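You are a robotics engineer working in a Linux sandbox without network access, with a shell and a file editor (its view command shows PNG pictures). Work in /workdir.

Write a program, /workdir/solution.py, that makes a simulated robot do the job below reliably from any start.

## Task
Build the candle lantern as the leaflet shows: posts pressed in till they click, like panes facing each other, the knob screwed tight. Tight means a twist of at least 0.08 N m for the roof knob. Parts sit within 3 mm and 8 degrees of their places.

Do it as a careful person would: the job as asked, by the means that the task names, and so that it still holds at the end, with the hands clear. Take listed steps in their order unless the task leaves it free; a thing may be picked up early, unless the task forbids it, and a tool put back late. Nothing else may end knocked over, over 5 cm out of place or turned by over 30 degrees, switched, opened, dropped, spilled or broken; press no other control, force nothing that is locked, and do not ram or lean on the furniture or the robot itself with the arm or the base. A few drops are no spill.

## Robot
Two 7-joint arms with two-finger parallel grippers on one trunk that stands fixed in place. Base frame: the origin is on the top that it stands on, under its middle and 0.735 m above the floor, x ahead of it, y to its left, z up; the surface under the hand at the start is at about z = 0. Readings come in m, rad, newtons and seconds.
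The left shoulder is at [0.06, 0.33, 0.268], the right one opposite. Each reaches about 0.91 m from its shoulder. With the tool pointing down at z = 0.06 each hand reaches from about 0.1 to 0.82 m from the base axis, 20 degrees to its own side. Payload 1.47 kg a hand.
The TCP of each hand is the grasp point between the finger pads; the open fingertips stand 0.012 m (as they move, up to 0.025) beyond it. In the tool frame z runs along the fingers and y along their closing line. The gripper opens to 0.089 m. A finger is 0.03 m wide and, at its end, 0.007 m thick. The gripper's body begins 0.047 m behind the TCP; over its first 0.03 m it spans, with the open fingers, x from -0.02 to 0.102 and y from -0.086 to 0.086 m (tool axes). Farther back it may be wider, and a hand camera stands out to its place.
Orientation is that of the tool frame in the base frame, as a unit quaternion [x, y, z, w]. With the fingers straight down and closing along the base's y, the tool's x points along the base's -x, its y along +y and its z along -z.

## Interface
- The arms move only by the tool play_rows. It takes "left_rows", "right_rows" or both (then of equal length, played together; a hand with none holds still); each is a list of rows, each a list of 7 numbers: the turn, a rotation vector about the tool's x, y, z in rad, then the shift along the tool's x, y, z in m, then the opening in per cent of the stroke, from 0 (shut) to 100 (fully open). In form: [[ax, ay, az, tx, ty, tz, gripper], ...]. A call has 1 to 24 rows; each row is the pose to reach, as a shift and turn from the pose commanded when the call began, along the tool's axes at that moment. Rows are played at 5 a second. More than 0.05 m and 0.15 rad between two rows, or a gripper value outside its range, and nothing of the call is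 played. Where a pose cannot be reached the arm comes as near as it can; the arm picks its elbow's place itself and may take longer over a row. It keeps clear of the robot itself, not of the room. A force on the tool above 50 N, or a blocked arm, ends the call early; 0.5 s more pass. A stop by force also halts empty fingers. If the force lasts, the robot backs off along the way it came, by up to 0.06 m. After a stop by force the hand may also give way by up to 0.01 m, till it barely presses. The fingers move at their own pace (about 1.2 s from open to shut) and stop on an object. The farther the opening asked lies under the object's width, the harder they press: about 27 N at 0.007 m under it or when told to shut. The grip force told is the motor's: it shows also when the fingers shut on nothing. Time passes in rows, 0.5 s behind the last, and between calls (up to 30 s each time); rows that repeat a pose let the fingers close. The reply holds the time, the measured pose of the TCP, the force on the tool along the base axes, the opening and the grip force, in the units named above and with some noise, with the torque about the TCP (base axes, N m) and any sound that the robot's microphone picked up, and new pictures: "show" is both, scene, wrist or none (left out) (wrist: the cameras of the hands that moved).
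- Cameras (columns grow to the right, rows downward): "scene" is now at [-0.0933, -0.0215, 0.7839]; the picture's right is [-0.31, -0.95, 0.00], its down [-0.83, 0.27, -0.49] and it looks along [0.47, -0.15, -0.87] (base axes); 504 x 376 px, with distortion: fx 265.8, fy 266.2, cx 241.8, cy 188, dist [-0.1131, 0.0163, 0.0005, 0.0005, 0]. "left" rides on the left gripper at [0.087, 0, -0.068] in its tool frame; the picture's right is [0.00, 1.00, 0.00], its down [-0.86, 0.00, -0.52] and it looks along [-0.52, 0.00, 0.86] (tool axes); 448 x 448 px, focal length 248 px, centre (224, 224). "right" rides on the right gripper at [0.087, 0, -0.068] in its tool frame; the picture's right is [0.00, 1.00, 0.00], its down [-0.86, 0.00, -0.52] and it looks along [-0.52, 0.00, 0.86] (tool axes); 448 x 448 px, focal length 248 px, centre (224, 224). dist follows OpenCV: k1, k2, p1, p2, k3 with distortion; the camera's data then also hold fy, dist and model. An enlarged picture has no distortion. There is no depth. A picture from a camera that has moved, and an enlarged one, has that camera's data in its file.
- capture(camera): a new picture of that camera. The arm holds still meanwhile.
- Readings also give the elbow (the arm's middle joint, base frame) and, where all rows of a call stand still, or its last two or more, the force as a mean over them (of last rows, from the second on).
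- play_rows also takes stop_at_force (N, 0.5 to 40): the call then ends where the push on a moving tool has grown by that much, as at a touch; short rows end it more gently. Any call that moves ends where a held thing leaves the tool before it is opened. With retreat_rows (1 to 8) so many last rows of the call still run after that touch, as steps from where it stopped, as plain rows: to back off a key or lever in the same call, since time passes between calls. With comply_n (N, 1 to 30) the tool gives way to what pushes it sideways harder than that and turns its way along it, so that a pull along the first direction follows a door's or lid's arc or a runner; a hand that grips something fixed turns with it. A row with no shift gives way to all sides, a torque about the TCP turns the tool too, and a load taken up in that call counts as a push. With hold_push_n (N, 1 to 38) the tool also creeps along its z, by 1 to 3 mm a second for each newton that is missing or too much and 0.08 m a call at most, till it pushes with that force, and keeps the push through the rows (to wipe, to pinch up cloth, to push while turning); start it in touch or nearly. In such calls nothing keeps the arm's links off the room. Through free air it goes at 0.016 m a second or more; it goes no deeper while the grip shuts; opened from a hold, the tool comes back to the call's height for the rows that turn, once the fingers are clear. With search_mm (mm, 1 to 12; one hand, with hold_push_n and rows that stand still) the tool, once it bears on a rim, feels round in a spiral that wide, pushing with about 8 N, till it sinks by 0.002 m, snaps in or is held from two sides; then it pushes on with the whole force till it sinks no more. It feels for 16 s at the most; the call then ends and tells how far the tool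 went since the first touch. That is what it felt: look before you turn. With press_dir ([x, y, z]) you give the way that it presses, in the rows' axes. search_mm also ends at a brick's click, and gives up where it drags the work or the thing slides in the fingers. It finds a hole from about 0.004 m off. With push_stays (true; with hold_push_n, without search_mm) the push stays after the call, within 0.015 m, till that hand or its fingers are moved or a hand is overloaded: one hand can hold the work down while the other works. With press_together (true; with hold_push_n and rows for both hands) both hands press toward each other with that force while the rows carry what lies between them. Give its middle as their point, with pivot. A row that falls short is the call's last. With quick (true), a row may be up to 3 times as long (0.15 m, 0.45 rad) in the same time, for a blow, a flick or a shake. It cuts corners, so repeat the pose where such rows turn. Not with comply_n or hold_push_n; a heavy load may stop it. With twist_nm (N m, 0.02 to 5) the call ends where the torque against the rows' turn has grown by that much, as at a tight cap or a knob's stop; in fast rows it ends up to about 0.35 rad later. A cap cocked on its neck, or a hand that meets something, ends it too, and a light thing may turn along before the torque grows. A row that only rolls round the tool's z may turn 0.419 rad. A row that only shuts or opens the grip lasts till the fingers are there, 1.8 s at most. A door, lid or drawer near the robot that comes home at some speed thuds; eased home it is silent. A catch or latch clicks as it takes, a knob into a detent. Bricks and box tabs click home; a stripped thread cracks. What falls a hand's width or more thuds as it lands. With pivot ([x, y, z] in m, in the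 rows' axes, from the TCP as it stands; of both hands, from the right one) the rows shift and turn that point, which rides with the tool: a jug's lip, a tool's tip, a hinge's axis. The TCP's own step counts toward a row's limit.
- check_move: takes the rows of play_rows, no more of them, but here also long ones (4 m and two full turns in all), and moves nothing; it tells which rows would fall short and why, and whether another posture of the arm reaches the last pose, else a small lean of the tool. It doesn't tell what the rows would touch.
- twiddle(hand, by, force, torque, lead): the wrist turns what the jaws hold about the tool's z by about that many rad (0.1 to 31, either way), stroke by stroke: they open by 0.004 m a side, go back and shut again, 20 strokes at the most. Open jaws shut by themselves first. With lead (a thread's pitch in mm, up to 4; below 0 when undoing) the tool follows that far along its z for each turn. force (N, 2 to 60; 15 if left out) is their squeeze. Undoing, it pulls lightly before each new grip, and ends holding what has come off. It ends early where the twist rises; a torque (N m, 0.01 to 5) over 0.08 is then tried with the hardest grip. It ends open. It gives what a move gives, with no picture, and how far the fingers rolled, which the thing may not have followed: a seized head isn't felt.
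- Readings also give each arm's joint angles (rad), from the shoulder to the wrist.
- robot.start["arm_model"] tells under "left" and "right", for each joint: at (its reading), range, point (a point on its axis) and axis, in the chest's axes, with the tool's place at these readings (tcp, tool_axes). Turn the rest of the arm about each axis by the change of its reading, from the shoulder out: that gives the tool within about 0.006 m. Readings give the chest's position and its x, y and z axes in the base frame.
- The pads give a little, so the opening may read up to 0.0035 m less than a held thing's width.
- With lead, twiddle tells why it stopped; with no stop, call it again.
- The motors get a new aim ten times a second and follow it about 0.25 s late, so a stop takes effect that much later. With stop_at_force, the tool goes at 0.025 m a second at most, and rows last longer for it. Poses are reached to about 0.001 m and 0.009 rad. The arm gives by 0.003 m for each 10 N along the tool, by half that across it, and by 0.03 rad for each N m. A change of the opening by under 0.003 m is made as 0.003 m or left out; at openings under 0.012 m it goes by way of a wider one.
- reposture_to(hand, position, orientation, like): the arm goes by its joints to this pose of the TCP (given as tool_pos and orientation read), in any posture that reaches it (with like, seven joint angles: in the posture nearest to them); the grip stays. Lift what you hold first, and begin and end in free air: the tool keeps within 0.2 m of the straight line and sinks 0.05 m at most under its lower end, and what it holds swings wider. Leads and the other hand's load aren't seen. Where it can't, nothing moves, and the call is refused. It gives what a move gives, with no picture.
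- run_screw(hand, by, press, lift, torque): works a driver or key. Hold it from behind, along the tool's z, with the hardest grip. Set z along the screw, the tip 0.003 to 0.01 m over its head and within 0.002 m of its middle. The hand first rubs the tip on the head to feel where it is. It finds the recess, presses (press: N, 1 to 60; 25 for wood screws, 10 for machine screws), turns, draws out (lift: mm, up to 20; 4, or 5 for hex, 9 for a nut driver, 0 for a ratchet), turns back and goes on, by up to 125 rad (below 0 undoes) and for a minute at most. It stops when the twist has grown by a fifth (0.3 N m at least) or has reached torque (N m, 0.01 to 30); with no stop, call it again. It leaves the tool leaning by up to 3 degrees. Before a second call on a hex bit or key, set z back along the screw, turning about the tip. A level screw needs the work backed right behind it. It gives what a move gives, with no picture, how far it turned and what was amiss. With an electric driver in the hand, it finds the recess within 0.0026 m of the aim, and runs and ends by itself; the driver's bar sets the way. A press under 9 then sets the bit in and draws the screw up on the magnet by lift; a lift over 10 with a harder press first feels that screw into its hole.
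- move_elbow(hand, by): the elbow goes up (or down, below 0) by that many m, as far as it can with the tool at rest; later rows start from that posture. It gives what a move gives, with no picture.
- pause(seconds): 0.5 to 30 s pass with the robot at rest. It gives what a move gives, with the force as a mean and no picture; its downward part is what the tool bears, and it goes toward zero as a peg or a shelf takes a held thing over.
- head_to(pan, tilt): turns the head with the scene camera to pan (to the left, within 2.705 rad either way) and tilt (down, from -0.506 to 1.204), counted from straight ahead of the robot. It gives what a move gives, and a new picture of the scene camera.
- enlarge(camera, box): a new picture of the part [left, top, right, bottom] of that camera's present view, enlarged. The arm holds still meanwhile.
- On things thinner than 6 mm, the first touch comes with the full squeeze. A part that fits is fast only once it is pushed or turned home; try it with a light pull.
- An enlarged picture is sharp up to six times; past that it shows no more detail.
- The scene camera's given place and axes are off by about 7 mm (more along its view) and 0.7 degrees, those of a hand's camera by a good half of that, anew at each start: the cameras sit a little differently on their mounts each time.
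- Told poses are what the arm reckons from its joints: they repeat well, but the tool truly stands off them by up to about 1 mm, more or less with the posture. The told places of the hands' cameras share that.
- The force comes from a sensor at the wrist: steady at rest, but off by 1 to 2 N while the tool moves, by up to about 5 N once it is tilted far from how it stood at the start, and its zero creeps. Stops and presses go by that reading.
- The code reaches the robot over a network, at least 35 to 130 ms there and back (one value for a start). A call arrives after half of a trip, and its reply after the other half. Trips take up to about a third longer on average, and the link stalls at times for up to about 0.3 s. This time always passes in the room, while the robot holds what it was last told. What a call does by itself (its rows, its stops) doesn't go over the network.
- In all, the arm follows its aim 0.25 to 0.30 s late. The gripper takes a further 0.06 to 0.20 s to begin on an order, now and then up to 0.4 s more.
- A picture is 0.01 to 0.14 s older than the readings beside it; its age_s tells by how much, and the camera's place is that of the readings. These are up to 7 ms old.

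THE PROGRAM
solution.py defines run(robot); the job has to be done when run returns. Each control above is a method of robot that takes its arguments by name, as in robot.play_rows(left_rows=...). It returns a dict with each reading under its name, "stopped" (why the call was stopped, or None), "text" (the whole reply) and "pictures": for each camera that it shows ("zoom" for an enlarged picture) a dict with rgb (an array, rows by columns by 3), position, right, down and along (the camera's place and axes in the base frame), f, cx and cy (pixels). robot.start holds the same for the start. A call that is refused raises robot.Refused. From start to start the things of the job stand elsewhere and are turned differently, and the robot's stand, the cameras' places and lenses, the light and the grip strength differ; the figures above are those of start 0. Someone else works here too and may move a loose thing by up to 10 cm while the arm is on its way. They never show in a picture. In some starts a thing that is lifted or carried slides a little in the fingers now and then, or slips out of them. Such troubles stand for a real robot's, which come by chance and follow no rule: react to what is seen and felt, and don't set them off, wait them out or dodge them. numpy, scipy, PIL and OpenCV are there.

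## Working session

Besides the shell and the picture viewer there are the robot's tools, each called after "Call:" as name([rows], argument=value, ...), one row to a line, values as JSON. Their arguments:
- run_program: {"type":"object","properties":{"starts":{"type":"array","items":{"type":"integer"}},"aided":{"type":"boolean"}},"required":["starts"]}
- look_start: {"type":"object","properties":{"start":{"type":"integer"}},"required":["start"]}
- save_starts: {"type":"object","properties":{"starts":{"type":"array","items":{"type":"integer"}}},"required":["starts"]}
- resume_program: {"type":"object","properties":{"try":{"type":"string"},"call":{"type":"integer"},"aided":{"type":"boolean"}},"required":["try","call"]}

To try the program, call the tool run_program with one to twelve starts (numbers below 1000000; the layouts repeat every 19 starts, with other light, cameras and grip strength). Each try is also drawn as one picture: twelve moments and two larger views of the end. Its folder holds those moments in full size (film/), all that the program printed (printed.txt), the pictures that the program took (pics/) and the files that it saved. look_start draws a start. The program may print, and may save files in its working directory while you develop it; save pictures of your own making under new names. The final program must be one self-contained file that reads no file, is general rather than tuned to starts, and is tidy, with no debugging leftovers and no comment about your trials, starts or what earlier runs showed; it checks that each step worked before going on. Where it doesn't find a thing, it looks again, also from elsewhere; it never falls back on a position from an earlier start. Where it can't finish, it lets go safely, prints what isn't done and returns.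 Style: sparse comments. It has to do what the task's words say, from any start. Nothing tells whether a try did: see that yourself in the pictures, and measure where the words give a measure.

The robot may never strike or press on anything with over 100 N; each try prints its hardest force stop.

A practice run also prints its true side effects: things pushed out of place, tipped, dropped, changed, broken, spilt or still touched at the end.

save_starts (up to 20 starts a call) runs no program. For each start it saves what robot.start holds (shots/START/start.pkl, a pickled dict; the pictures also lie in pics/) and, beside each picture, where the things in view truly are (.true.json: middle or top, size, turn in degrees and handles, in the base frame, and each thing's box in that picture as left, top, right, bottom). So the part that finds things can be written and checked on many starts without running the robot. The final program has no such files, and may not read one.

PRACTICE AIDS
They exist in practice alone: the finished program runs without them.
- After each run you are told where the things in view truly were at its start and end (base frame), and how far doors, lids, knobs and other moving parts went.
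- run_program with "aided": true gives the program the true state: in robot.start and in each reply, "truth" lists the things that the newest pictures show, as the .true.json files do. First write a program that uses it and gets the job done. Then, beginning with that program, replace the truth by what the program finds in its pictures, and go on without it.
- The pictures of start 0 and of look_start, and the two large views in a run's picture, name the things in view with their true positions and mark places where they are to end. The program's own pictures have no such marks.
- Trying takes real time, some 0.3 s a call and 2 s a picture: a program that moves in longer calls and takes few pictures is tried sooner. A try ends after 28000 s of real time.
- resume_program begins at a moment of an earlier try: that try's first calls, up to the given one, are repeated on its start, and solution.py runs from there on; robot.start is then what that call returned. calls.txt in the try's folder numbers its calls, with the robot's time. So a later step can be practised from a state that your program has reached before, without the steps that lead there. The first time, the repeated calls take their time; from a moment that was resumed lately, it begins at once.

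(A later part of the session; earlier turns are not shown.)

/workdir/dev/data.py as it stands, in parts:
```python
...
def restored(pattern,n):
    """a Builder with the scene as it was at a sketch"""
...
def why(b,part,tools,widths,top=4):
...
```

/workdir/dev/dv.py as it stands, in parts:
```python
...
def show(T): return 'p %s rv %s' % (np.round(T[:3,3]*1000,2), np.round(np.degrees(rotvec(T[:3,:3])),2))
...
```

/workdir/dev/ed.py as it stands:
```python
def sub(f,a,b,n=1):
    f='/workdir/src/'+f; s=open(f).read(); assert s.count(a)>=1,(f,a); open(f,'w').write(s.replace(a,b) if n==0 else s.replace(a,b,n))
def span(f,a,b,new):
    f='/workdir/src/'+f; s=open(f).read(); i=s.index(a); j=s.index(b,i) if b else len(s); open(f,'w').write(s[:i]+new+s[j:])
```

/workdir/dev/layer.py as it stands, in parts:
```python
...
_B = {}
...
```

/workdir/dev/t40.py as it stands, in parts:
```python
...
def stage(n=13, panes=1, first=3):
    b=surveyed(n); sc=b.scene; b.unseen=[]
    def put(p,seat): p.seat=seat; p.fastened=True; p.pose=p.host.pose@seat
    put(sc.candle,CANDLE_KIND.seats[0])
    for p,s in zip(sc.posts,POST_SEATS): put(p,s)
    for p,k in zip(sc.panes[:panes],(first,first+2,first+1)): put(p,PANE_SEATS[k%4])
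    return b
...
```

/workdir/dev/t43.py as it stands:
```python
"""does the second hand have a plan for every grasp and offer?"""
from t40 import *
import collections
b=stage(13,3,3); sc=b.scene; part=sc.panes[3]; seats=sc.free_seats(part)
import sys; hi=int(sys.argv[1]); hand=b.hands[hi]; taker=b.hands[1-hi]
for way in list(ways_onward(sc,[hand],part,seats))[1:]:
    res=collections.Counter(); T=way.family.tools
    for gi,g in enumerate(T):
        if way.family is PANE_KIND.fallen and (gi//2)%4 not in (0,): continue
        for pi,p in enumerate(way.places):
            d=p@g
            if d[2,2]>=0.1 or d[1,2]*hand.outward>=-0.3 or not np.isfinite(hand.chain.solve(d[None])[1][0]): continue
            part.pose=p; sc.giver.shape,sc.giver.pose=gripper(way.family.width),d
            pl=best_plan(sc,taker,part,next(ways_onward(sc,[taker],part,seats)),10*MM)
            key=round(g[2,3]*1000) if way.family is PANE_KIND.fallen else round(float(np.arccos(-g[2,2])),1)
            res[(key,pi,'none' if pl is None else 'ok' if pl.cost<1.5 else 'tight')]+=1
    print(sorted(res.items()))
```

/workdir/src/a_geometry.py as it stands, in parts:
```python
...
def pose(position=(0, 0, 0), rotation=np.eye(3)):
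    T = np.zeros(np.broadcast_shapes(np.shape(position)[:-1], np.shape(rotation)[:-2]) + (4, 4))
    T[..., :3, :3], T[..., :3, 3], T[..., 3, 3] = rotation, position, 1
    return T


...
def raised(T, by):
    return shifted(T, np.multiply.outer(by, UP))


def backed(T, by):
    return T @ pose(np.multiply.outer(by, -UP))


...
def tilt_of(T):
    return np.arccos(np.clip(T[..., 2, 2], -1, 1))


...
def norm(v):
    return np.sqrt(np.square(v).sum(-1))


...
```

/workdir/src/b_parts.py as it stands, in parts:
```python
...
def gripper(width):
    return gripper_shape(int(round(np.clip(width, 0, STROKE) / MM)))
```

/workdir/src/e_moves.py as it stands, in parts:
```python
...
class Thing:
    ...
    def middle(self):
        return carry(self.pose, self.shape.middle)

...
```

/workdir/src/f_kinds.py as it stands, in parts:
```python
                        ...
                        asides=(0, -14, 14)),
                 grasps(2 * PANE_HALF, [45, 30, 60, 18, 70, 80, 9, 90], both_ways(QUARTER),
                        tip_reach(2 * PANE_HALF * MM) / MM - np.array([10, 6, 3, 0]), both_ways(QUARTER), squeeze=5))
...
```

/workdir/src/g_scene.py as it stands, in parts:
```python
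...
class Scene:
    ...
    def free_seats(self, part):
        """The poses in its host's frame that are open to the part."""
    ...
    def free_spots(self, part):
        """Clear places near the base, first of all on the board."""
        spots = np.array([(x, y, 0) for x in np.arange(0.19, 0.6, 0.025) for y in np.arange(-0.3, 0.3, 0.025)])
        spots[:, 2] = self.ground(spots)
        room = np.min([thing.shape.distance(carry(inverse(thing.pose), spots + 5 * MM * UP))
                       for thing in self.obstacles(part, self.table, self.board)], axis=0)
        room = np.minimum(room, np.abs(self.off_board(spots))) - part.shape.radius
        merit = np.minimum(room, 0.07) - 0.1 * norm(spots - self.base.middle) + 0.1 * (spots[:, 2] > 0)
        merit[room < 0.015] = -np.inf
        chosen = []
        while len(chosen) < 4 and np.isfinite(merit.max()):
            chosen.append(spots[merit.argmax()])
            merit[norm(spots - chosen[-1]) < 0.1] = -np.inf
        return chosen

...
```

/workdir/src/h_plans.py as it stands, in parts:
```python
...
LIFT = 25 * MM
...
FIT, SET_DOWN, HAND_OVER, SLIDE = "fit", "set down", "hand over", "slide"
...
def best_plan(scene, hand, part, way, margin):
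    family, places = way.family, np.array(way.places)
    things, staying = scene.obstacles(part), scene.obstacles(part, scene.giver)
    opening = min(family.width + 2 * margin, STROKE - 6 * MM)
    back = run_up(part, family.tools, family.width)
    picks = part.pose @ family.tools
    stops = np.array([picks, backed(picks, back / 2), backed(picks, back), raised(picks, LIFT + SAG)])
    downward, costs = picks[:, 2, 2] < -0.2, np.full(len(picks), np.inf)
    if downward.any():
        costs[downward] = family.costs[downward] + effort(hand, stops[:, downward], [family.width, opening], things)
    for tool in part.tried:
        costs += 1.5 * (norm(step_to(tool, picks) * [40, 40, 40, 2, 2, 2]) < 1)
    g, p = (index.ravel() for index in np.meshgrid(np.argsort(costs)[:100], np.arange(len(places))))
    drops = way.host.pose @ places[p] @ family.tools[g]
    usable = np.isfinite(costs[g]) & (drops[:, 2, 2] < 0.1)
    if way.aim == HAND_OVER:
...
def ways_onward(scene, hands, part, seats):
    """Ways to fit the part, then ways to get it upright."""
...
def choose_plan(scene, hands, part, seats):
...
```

```bash
cd /workdir/dev && export OMP_NUM_THREADS=1 OPENBLAS_NUM_THREADS=1; python3 - <<'E'
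from t40 import *
b=stage(13,3,3); sc=b.scene; part=sc.panes[3]; seats=sc.free_seats(part)
hand,taker=b.hands; way=list(ways_onward(sc,[hand],part,seats))[2]; b.hands=[taker]
for gi in (0,1,8,9):
    g=way.family.tools[gi]; p=way.places[1]; d=p@g
    if d[2,2]>0.1: continue
    part.pose=p; sc.giver.shape,sc.giver.pose=gripper(way.family.width),d
    pl=best_plan(sc,taker,part,next(ways_onward(sc,[taker],part,seats)),10*MM)
    print(show(g),'camera side',g[:3,0].round(1),pl and pl.cost)
    why(b,part,backed(part.pose@PANE_KIND.upright.tools,0.05),[0.003,0.023])
    why(b,part,part.pose@PANE_KIND.upright.tools,[0.003,0.023])
E
```

```text
p [-0.   -7.25 45.  ] rv [-69.28  69.28  69.28] camera side [ 0.  0. -1.] 0.4588300087073629
right reachable 42 of 108 best room [40. 40. 40. 40.] strain [0. 0. 0. 0.] tool z [-0.15  0.7  -0.7 ] x [ 0.99  0.11 -0.11]
right reachable 58 of 108 best room [22.1 22.1 21.4 21.4] strain [0.  0.  0.7 0. ] tool z [-0.    0.71 -0.71] x [ 1.  0. -0.]
p [ 0.   -7.25 45.  ] rv [-69.28 -69.28 -69.28] camera side [-0.  0.  1.] None
right reachable 42 of 108 best room [32.  26.9 26.9 26.9] strain [0. 0. 0. 0.] tool z [-0.56  0.58 -0.58] x [ 0.83  0.4  -0.4 ]
right reachable 58 of 108 best room [14.1 14.1 14.1 12.4] strain [0.   0.15 0.29 0.  ] tool z [-0.56  0.58 -0.58] x [ 0.83  0.4  -0.4 ]
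```

```bash
cd /workdir/dev && python3 - <<'E'
from ed import *
sub('h_plans.py','''    stops = np.array([picks, backed(picks, back / 2), backed(picks, back), raised(picks, LIFT + SAG)])
''','''    lift = LIFT + SAG if scene.giver.pose is None else 0
    stops = np.array([picks, backed(picks, back / 2), backed(picks, back), raised(picks, lift)])
''')
sub('f_kinds.py','[45, 30, 60, 18, 70, 80, 9, 90]','[45, 30, 60, 18, 70, 80, 9]')
E
export OMP_NUM_THREADS=1 OPENBLAS_NUM_THREADS=1; (python3 t43.py 0 > /tmp/a.txt & python3 t43.py 1 > /tmp/b.txt; wait); tail -qn1 /tmp/a.txt /tmp/b.txt | tr -d "'" | sed 's/, /,/g'
cat > t44.py <<'E'
from data import *
import dv,sys; dv._B['level']=0
from multiprocessing import Pool
def one(a):
    r,k,name=a; b,V,d=restored(f'{r}/{k}',int(r.split('start')[1])); sc=b.scene; t=time.time()
    part=min((p for p in sc.parts if p.name==name and p.seat is None),key=lambda p:norm((p.pose-d['poses'][0])[:3,3])); seats=sc.free_seats(part); out=[r,k,name,part.middle.round(3)]
    for _ in range(4):
        try: plan=choose_plan(sc,b.hands,part,seats)
        except Trouble as e: out.append('NONE'); break
        pick=part.pose@plan.grasp; part.pose=plan.host.pose@plan.place
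        out+=['>',plan.aim,plan.hand.side,'%.1f'%plan.cost,'lean %d'%(180-np.degrees(tilt_of(pick))),part.middle.round(3),'tilt %d'%np.degrees(tilt_of(part.pose))]
        if plan.aim in (FIT,HAND_OVER): break
    return ' '.join(map(str,out+[round(time.time()-t),'s']))
L=[('028_start201','k033','white pane'),('028_start202','k040','white pane'),('028_start204','k029','orange pane'),('028_start200','k046','orange pane'),('028_start208','k029','orange pane'),('028_start209','k028','orange pane'),('028_start204','k047','knob'),('028_start204','k050','knob'),('028_start201','k046','knob'),('028_start208','k068','knob')]
if __name__=='__main__':
    if len(sys.argv)>1: L=[tuple(a.split(',')) for a in sys.argv[1:]]
    with Pool(2) as p: print('\n'.join(p.map(one,L,1)))
E
timeout 550 python3 t44.py
```

```text
[((9,1,ok),2),((9,3,ok),2),((18,1,ok),2),((18,3,ok),2),((30,1,ok),2),((30,3,ok),2),((45,1,ok),2),((45,3,ok),2),((60,1,ok),2),((60,3,ok),2),((70,1,ok),2),((70,3,ok),2),((80,1,ok),2),((80,3,ok),2)]
[((9,1,ok),2),((9,3,ok),2),((18,1,ok),2),((18,3,ok),2),((30,1,ok),2),((30,3,ok),2),((45,1,ok),2),((45,3,ok),2),((60,1,ok),2),((60,3,ok),2),((70,1,ok),2),((70,3,ok),2),((80,1,ok),2),((80,3,ok),2)]
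028_start201 k033 white pane [0.734 0.079 0.021] > slide left 5.2 lean 11 [0.713 0.1   0.011] tilt 90 > hand over left 6.4 lean 0 [0.42  0.005 0.285] tilt 45 3 s
028_start202 k040 white pane [ 0.838 -0.143  0.009] > slide right 6.5 lean 37 [ 0.699 -0.201  0.011] tilt 89 > hand over right 5.9 lean 0 [ 0.42  -0.005  0.285] tilt 45 1 s
028_start204 k029 orange pane [0.666 0.048 0.057] > fit right 4.6 lean 15 [ 0.461 -0.072  0.079] tilt 0 1 s
028_start200 k046 orange pane [0.663 0.049 0.057] > fit right 0.4 lean 15 [ 0.46  -0.073  0.079] tilt 0 1 s
028_start208 k029 orange pane [ 0.829 -0.053  0.011] NONE 12 s
028_start209 k028 orange pane [ 0.772 -0.018  0.02 ] > slide right 7.2 lean 25 [ 0.744 -0.029  0.011] tilt 90 > slide right 10.3 lean 22 [ 0.714 -0.029  0.011] tilt 89 > hand over right 7.0 lean 0 [ 0.42  -0.005  0.285] tilt 45 11 s
028_start204 k047 knob [0.345 0.172 0.016] > set down left 8.6 lean 36 [0.54  0.075 0.024] tilt 95 > set down left 3.8 lean 30 [ 0.19  -0.05   0.024] tilt 95 > set down right 5.1 lean 34 [ 0.54  -0.125  0.024] tilt 0 > set down right 1.4 lean 17 [ 0.54  -0.125  0.024] tilt 0 77 s
028_start204 k050 knob [ 0.191 -0.05   0.025] > set down left 8.5 lean 37 [0.54  0.075 0.024] tilt 95 > set down left 3.8 lean 15 [ 0.29  -0.075  0.024] tilt 95 > set down left 4.9 lean 34 [0.54  0.075 0.024] tilt 0 > fit left 4.0 lean 0 [ 0.461 -0.029  0.187] tilt 0 71 s
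028_start201 k046 knob [0.438 0.207 0.015] > set down right 4.7 lean 14 [ 0.19  -0.05   0.024] tilt 95 > set down right 5.5 lean 34 [ 0.59  -0.025  0.024] tilt 0 > fit right 0.9 lean 0 [ 0.461 -0.031  0.187] tilt 0 40 s
028_start208 k068 knob [ 0.336 -0.108  0.023] > set down left 4.3 lean 8 [ 0.29  -0.075  0.022] tilt 72 > set down right 4.3 lean 27 [0.54  0.075 0.024] tilt 0 > fit right 3.7 lean 0 [ 0.459 -0.03   0.187] tilt 0 85 s
```

```bash
cd /workdir/dev && python3 - <<'E'
from ed import *
sub('g_scene.py','''+ 0.1 * (spots[:, 2] > 0)
        merit[room < 0.015] = -np.inf''','''+ 0.03 * (spots[:, 2] > 0)
        merit[room < 0.015] = -np.inf''')
sub('g_scene.py','Clear places near the base, first of all on the board.','Clear places near the base, best on the board.')
E
export OMP_NUM_THREADS=1 OPENBLAS_NUM_THREADS=1; python3 - <<'E'
from data import *
b,V,d=restored('028_start201/k046',201); print(np.round(b.scene.free_spots(b.scene.knob),3).tolist())
b,V,d=restored('028_start208/k029',208); sc=b.scene; part=sc.panes[1]
T=part.pose@PANE_TOUCHES.tools; T=T[T[:,2,2]<-0.2]
for name,S in (('pick',T),('back',backed(T,0.06)),('up',raised(T,0.05))): print(name); why(b,part,S,[0.01,0.018],top=3)
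for h in b.hands:
    p=best_plan(sc,h,part,Way(SLIDE,[h],PANE_TOUCHES,sc.table,[part.pose]),4*MM); print(p and p.cost)
print(show(sc.board.pose))
E
```

```text
[[0.29, -0.075, 0.009], [0.19, -0.05, 0.009], [0.59, -0.025, 0.009], [0.465, -0.275, 0.0]]
pick
left reachable 4 of 300 best room [ 6.  -2.  -3.6] strain [0.37 0.87 0.89] tool z [ 0.46 -0.41 -0.79] x [ 0.69 -0.39  0.61]
      white pane [15.  15.  -3.6]
      holder [30.  -2.  33.2]
right reachable 18 of 300 best room [ 2.9  2.9 -3.6] strain [0.67 0.67 0.  ] tool z [ 0.58 -0.07 -0.81] x [ 0.81 -0.06  0.58]
      board [2.9 2.9 7.3]
      white pane [11.5 11.5 -3.6]
back
left reachable 18 of 300 best room [37.  35.3 31.9] strain [0.05 0.02 0.83] tool z [ 0.46 -0.41 -0.79] x [ 0.69 -0.39  0.61]
right reachable 28 of 300 best room [16.2 15.6 14.5] strain [0.   0.   0.07] tool z [ 0.58 -0.07 -0.81] x [-0.81  0.06 -0.58]
up
left reachable 4 of 300 best room [23.3 13.4  8.2] strain [0.23 0.88 0.66] tool z [ 0.46 -0.41 -0.79] x [ 0.69 -0.39  0.61]
right reachable 19 of 300 best room [12.8 12.8 11.5] strain [0.49 0.49 0.03] tool z [ 0.58 -0.07 -0.81] x [ 0.81 -0.06  0.58]
7.255771525434937
11.962730825068453
p [458.83 -20.43   0.  ] rv [ 0.    0.   -0.04]
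```

```bash
cd /workdir && ls -la . src dev | head -150 && wc -l src/*.py solution.py && cmp solution.py dev/final_026.py && echo same
```

```text
.:
total 116
drwxr-xr-x   9 agent agent  4096 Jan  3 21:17 .
drwxr-xr-x  22 root  root   4096 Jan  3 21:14 ..
drwxr-xr-x   5 agent agent  4096 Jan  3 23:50 dev
drwxr-xr-x   2 agent agent  4096 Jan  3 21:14 pics
drwxr-xr-x 123 agent agent  4096 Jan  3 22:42 runs
drwxr-xr-x  24 agent agent  4096 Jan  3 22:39 shots
-rw-r--r--   1 agent agent 81583 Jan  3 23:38 solution.py
drwxr-xr-x   2 agent agent  4096 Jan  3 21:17 src
drwxr-xr-x   3 agent agent  4096 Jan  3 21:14 start0
drwxr-xr-x   2 agent agent  4096 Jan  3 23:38 v

dev:
total 11784
drwxr-xr-x 5 agent agent     4096 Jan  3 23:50 .
drwxr-xr-x 9 agent agent     4096 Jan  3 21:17 ..
-rw-r--r-- 1 agent agent      256 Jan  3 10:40 M1.npy
-rw-r--r-- 1 agent agent      901 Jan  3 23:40 b1.py
-rw-r--r-- 1 agent agent     2488 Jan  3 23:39 bench.py
-rw-r--r-- 1 agent agent     3103 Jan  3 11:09 cal.pkl
-rw-r--r-- 1 agent agent     3103 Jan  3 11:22 cal2.pkl
-rw-r--r-- 1 agent agent    28774 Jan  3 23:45 cases.pkl
-rw-r--r-- 1 agent agent 11508599 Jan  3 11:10 col.pkl
-rw-r--r-- 1 agent agent     3947 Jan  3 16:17 data.py
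-rw-r--r-- 1 agent agent     1909 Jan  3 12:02 dv.py
-rw-r--r-- 1 agent agent      973 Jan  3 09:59 e1.py
-rw-r--r-- 1 agent agent     1821 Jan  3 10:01 e2.py
-rw-r--r-- 1 agent agent     3197 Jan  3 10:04 e3.py
-rw-r--r-- 1 agent agent     4087 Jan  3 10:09 e4.py
-rw-r--r-- 1 agent agent      412 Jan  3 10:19 e5.py
-rw-r--r-- 1 agent agent     4381 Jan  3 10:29 e6.py
-rw-r--r-- 1 agent agent     1816 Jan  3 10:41 e7.py
-rw-r--r-- 1 agent agent     1850 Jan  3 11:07 e8.py
-rw-r--r-- 1 agent agent      301 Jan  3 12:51 ed.py
-rwxr-xr-x 1 agent agent      852 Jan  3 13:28 final.sh
-rw-r--r-- 1 agent agent    77085 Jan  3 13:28 final_016.py
-rw-r--r-- 1 agent agent    81583 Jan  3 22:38 final_026.py
-rw-r--r-- 1 agent agent     1037 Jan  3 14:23 hands.py
-rw-r--r-- 1 agent agent     2497 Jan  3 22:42 hook_drop.py
-rw-r--r-- 1 agent agent    10141 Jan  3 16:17 hook_resume.py
-rw-r--r-- 1 agent agent     1442 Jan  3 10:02 kin.py
-rw-r--r-- 1 agent agent     2652 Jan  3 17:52 layer.py
-rw-r--r-- 1 agent agent      248 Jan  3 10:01 leafrect.py
-rwxr-xr-x 1 agent agent      271 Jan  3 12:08 lg.sh
-rwxr-xr-x 1 agent agent     1247 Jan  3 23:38 lg2.sh
-rw-r--r-- 1 agent agent     4061 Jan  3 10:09 lib0.py
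-rwxr-xr-x 1 agent agent      209 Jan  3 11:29 mk.sh
-rw-r--r-- 1 agent agent     1715 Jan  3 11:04 mock.py
-rw-r--r-- 1 agent agent      466 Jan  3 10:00 mont.py
-rw-r--r-- 1 agent agent     1024 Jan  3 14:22 ov.py
-rw-r--r-- 1 agent agent     1960 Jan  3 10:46 pfit.py
-rw-r--r-- 1 agent agent     1261 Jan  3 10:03 rect.py
-rw-r--r-- 1 agent agent     1741 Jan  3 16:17 res.py
drwxr-xr-x 2 agent agent     4096 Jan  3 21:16 src_017
drwxr-xr-x 2 agent agent     4096 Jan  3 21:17 src_023
drwxr-xr-x 2 agent agent     4096 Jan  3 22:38 src_026
-rw-r--r-- 1 agent agent     2362 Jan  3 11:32 sv0.pkl
-rw-r--r-- 1 agent agent     2362 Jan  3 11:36 sv1.pkl
-rw-r--r-- 1 agent agent     2362 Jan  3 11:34 sv11.pkl
-rw-r--r-- 1 agent agent     2362 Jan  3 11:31 sv13.pkl
-rw-r--r-- 1 agent agent     2362 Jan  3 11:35 sv15.pkl
-rw-r--r-- 1 agent agent     2362 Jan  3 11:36 sv17.pkl
-rw-r--r-- 1 agent agent     2362 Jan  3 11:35 sv18.pkl
-rw-r--r-- 1 agent agent     2362 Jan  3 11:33 sv7.pkl
-rw-r--r-- 1 agent agent     2362 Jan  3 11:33 sv8.pkl
-rw-r--r-- 1 agent agent      740 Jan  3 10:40 t1.py
-rw-r--r-- 1 agent agent      274 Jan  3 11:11 t10.py
-rw-r--r-- 1 agent agent      143 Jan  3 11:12 t11.py
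-rw-r--r-- 1 agent agent     1021 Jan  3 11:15 t12.py
-rw-r--r-- 1 agent agent      586 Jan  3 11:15 t13.py
-rw-r--r-- 1 agent agent     1116 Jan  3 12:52 t14.py
-rw-r--r-- 1 agent agent      635 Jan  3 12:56 t15.py
-rw-r--r-- 1 agent agent      558 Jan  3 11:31 t16.py
-rw-r--r-- 1 agent agent      400 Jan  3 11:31 t17.py
-rw-r--r-- 1 agent agent     1312 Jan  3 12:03 t18.py
-rw-r--r-- 1 agent agent      206 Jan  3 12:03 t19.py
-rw-r--r-- 1 agent agent     1542 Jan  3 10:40 t2.py
-rw-r--r-- 1 agent agent      567 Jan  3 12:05 t20.py
-rw-r--r-- 1 agent agent      582 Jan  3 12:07 t21.py
-rw-r--r-- 1 agent agent     1954 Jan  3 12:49 t22.py
-rw-r--r-- 1 agent agent      996 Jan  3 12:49 t23.py
-rw-r--r-- 1 agent agent      509 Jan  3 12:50 t24.py
-rw-r--r-- 1 agent agent      507 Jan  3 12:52 t25.py
-rw-r--r-- 1 agent agent      519 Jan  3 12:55 t26.py
-rw-r--r-- 1 agent agent     1188 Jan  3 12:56 t27.py
-rw-r--r-- 1 agent agent     1021 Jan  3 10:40 t3.py
-rw-r--r-- 1 agent agent     1225 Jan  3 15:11 t30.py
-rw-r--r-- 1 agent agent     1304 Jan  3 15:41 t31.py
-rw-r--r-- 1 agent agent     1098 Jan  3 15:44 t32.py
-rw-r--r-- 1 agent agent     1074 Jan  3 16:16 t33.py
-rw-r--r-- 1 agent agent      652 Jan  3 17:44 t34.py
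-rw-r--r-- 1 agent agent      776 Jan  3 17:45 t35.py
-rw-r--r-- 1 agent agent      690 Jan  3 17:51 t36.py
-rw-r--r-- 1 agent agent     2419 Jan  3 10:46 t4.py
-rw-r--r-- 1 agent agent     1489 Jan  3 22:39 t40.py
-rw-r--r-- 1 agent agent      324 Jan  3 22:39 t41.py
-rw-r--r-- 1 agent agent     1422 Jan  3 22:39 t42.py
-rw-r--r-- 1 agent agent     1037 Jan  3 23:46 t43.py
-rw-r--r-- 1 agent agent     1352 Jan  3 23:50 t44.py
-rw-r--r-- 1 agent agent      292 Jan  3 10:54 t5.py
-rw-r--r-- 1 agent agent      362 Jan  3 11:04 t6.py
-rw-r--r-- 1 agent agent      333 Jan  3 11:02 t7.py
-rw-r--r-- 1 agent agent     1672 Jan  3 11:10 t8.py
-rw-r--r-- 1 agent agent     3768 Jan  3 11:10 t9.py

src:
total 116
drwxr-xr-x 2 agent agent  4096 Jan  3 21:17 .
drwxr-xr-x 9 agent agent  4096 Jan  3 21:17 ..
-rw-r--r-- 1 agent agent  8579 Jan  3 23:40 a_geometry.py
-rw-r--r-- 1 agent agent  5413 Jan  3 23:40 b_parts.py
-rw-r--r-- 1 agent agent 14805 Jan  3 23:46 c_vision.py
-rw-r--r-- 1 agent agent  8100 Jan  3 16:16 d_arm.py
-rw-r--r-- 1 agent agent  5272 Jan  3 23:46 e_moves.py
-rw-r--r-- 1 agent agent  4823 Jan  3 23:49 f_kinds.py
-rw-r--r-- 1 agent agent  9921 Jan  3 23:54 g_scene.py
-rw-r--r-- 1 agent agent 10288 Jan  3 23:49 h_plans.py
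-rw-r--r-- 1 agent agent 22870 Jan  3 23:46 i_job.py
   230 src/a_geometry.py
    92 src/b_parts.py
   278 src/c_vision.py
   166 src/d_arm.py
   118 src/e_moves.py
    88 src/f_kinds.py
   170 src/g_scene.py
   201 src/h_plans.py
   454 src/i_job.py
  1677 solution.py
  3474 total
same
```

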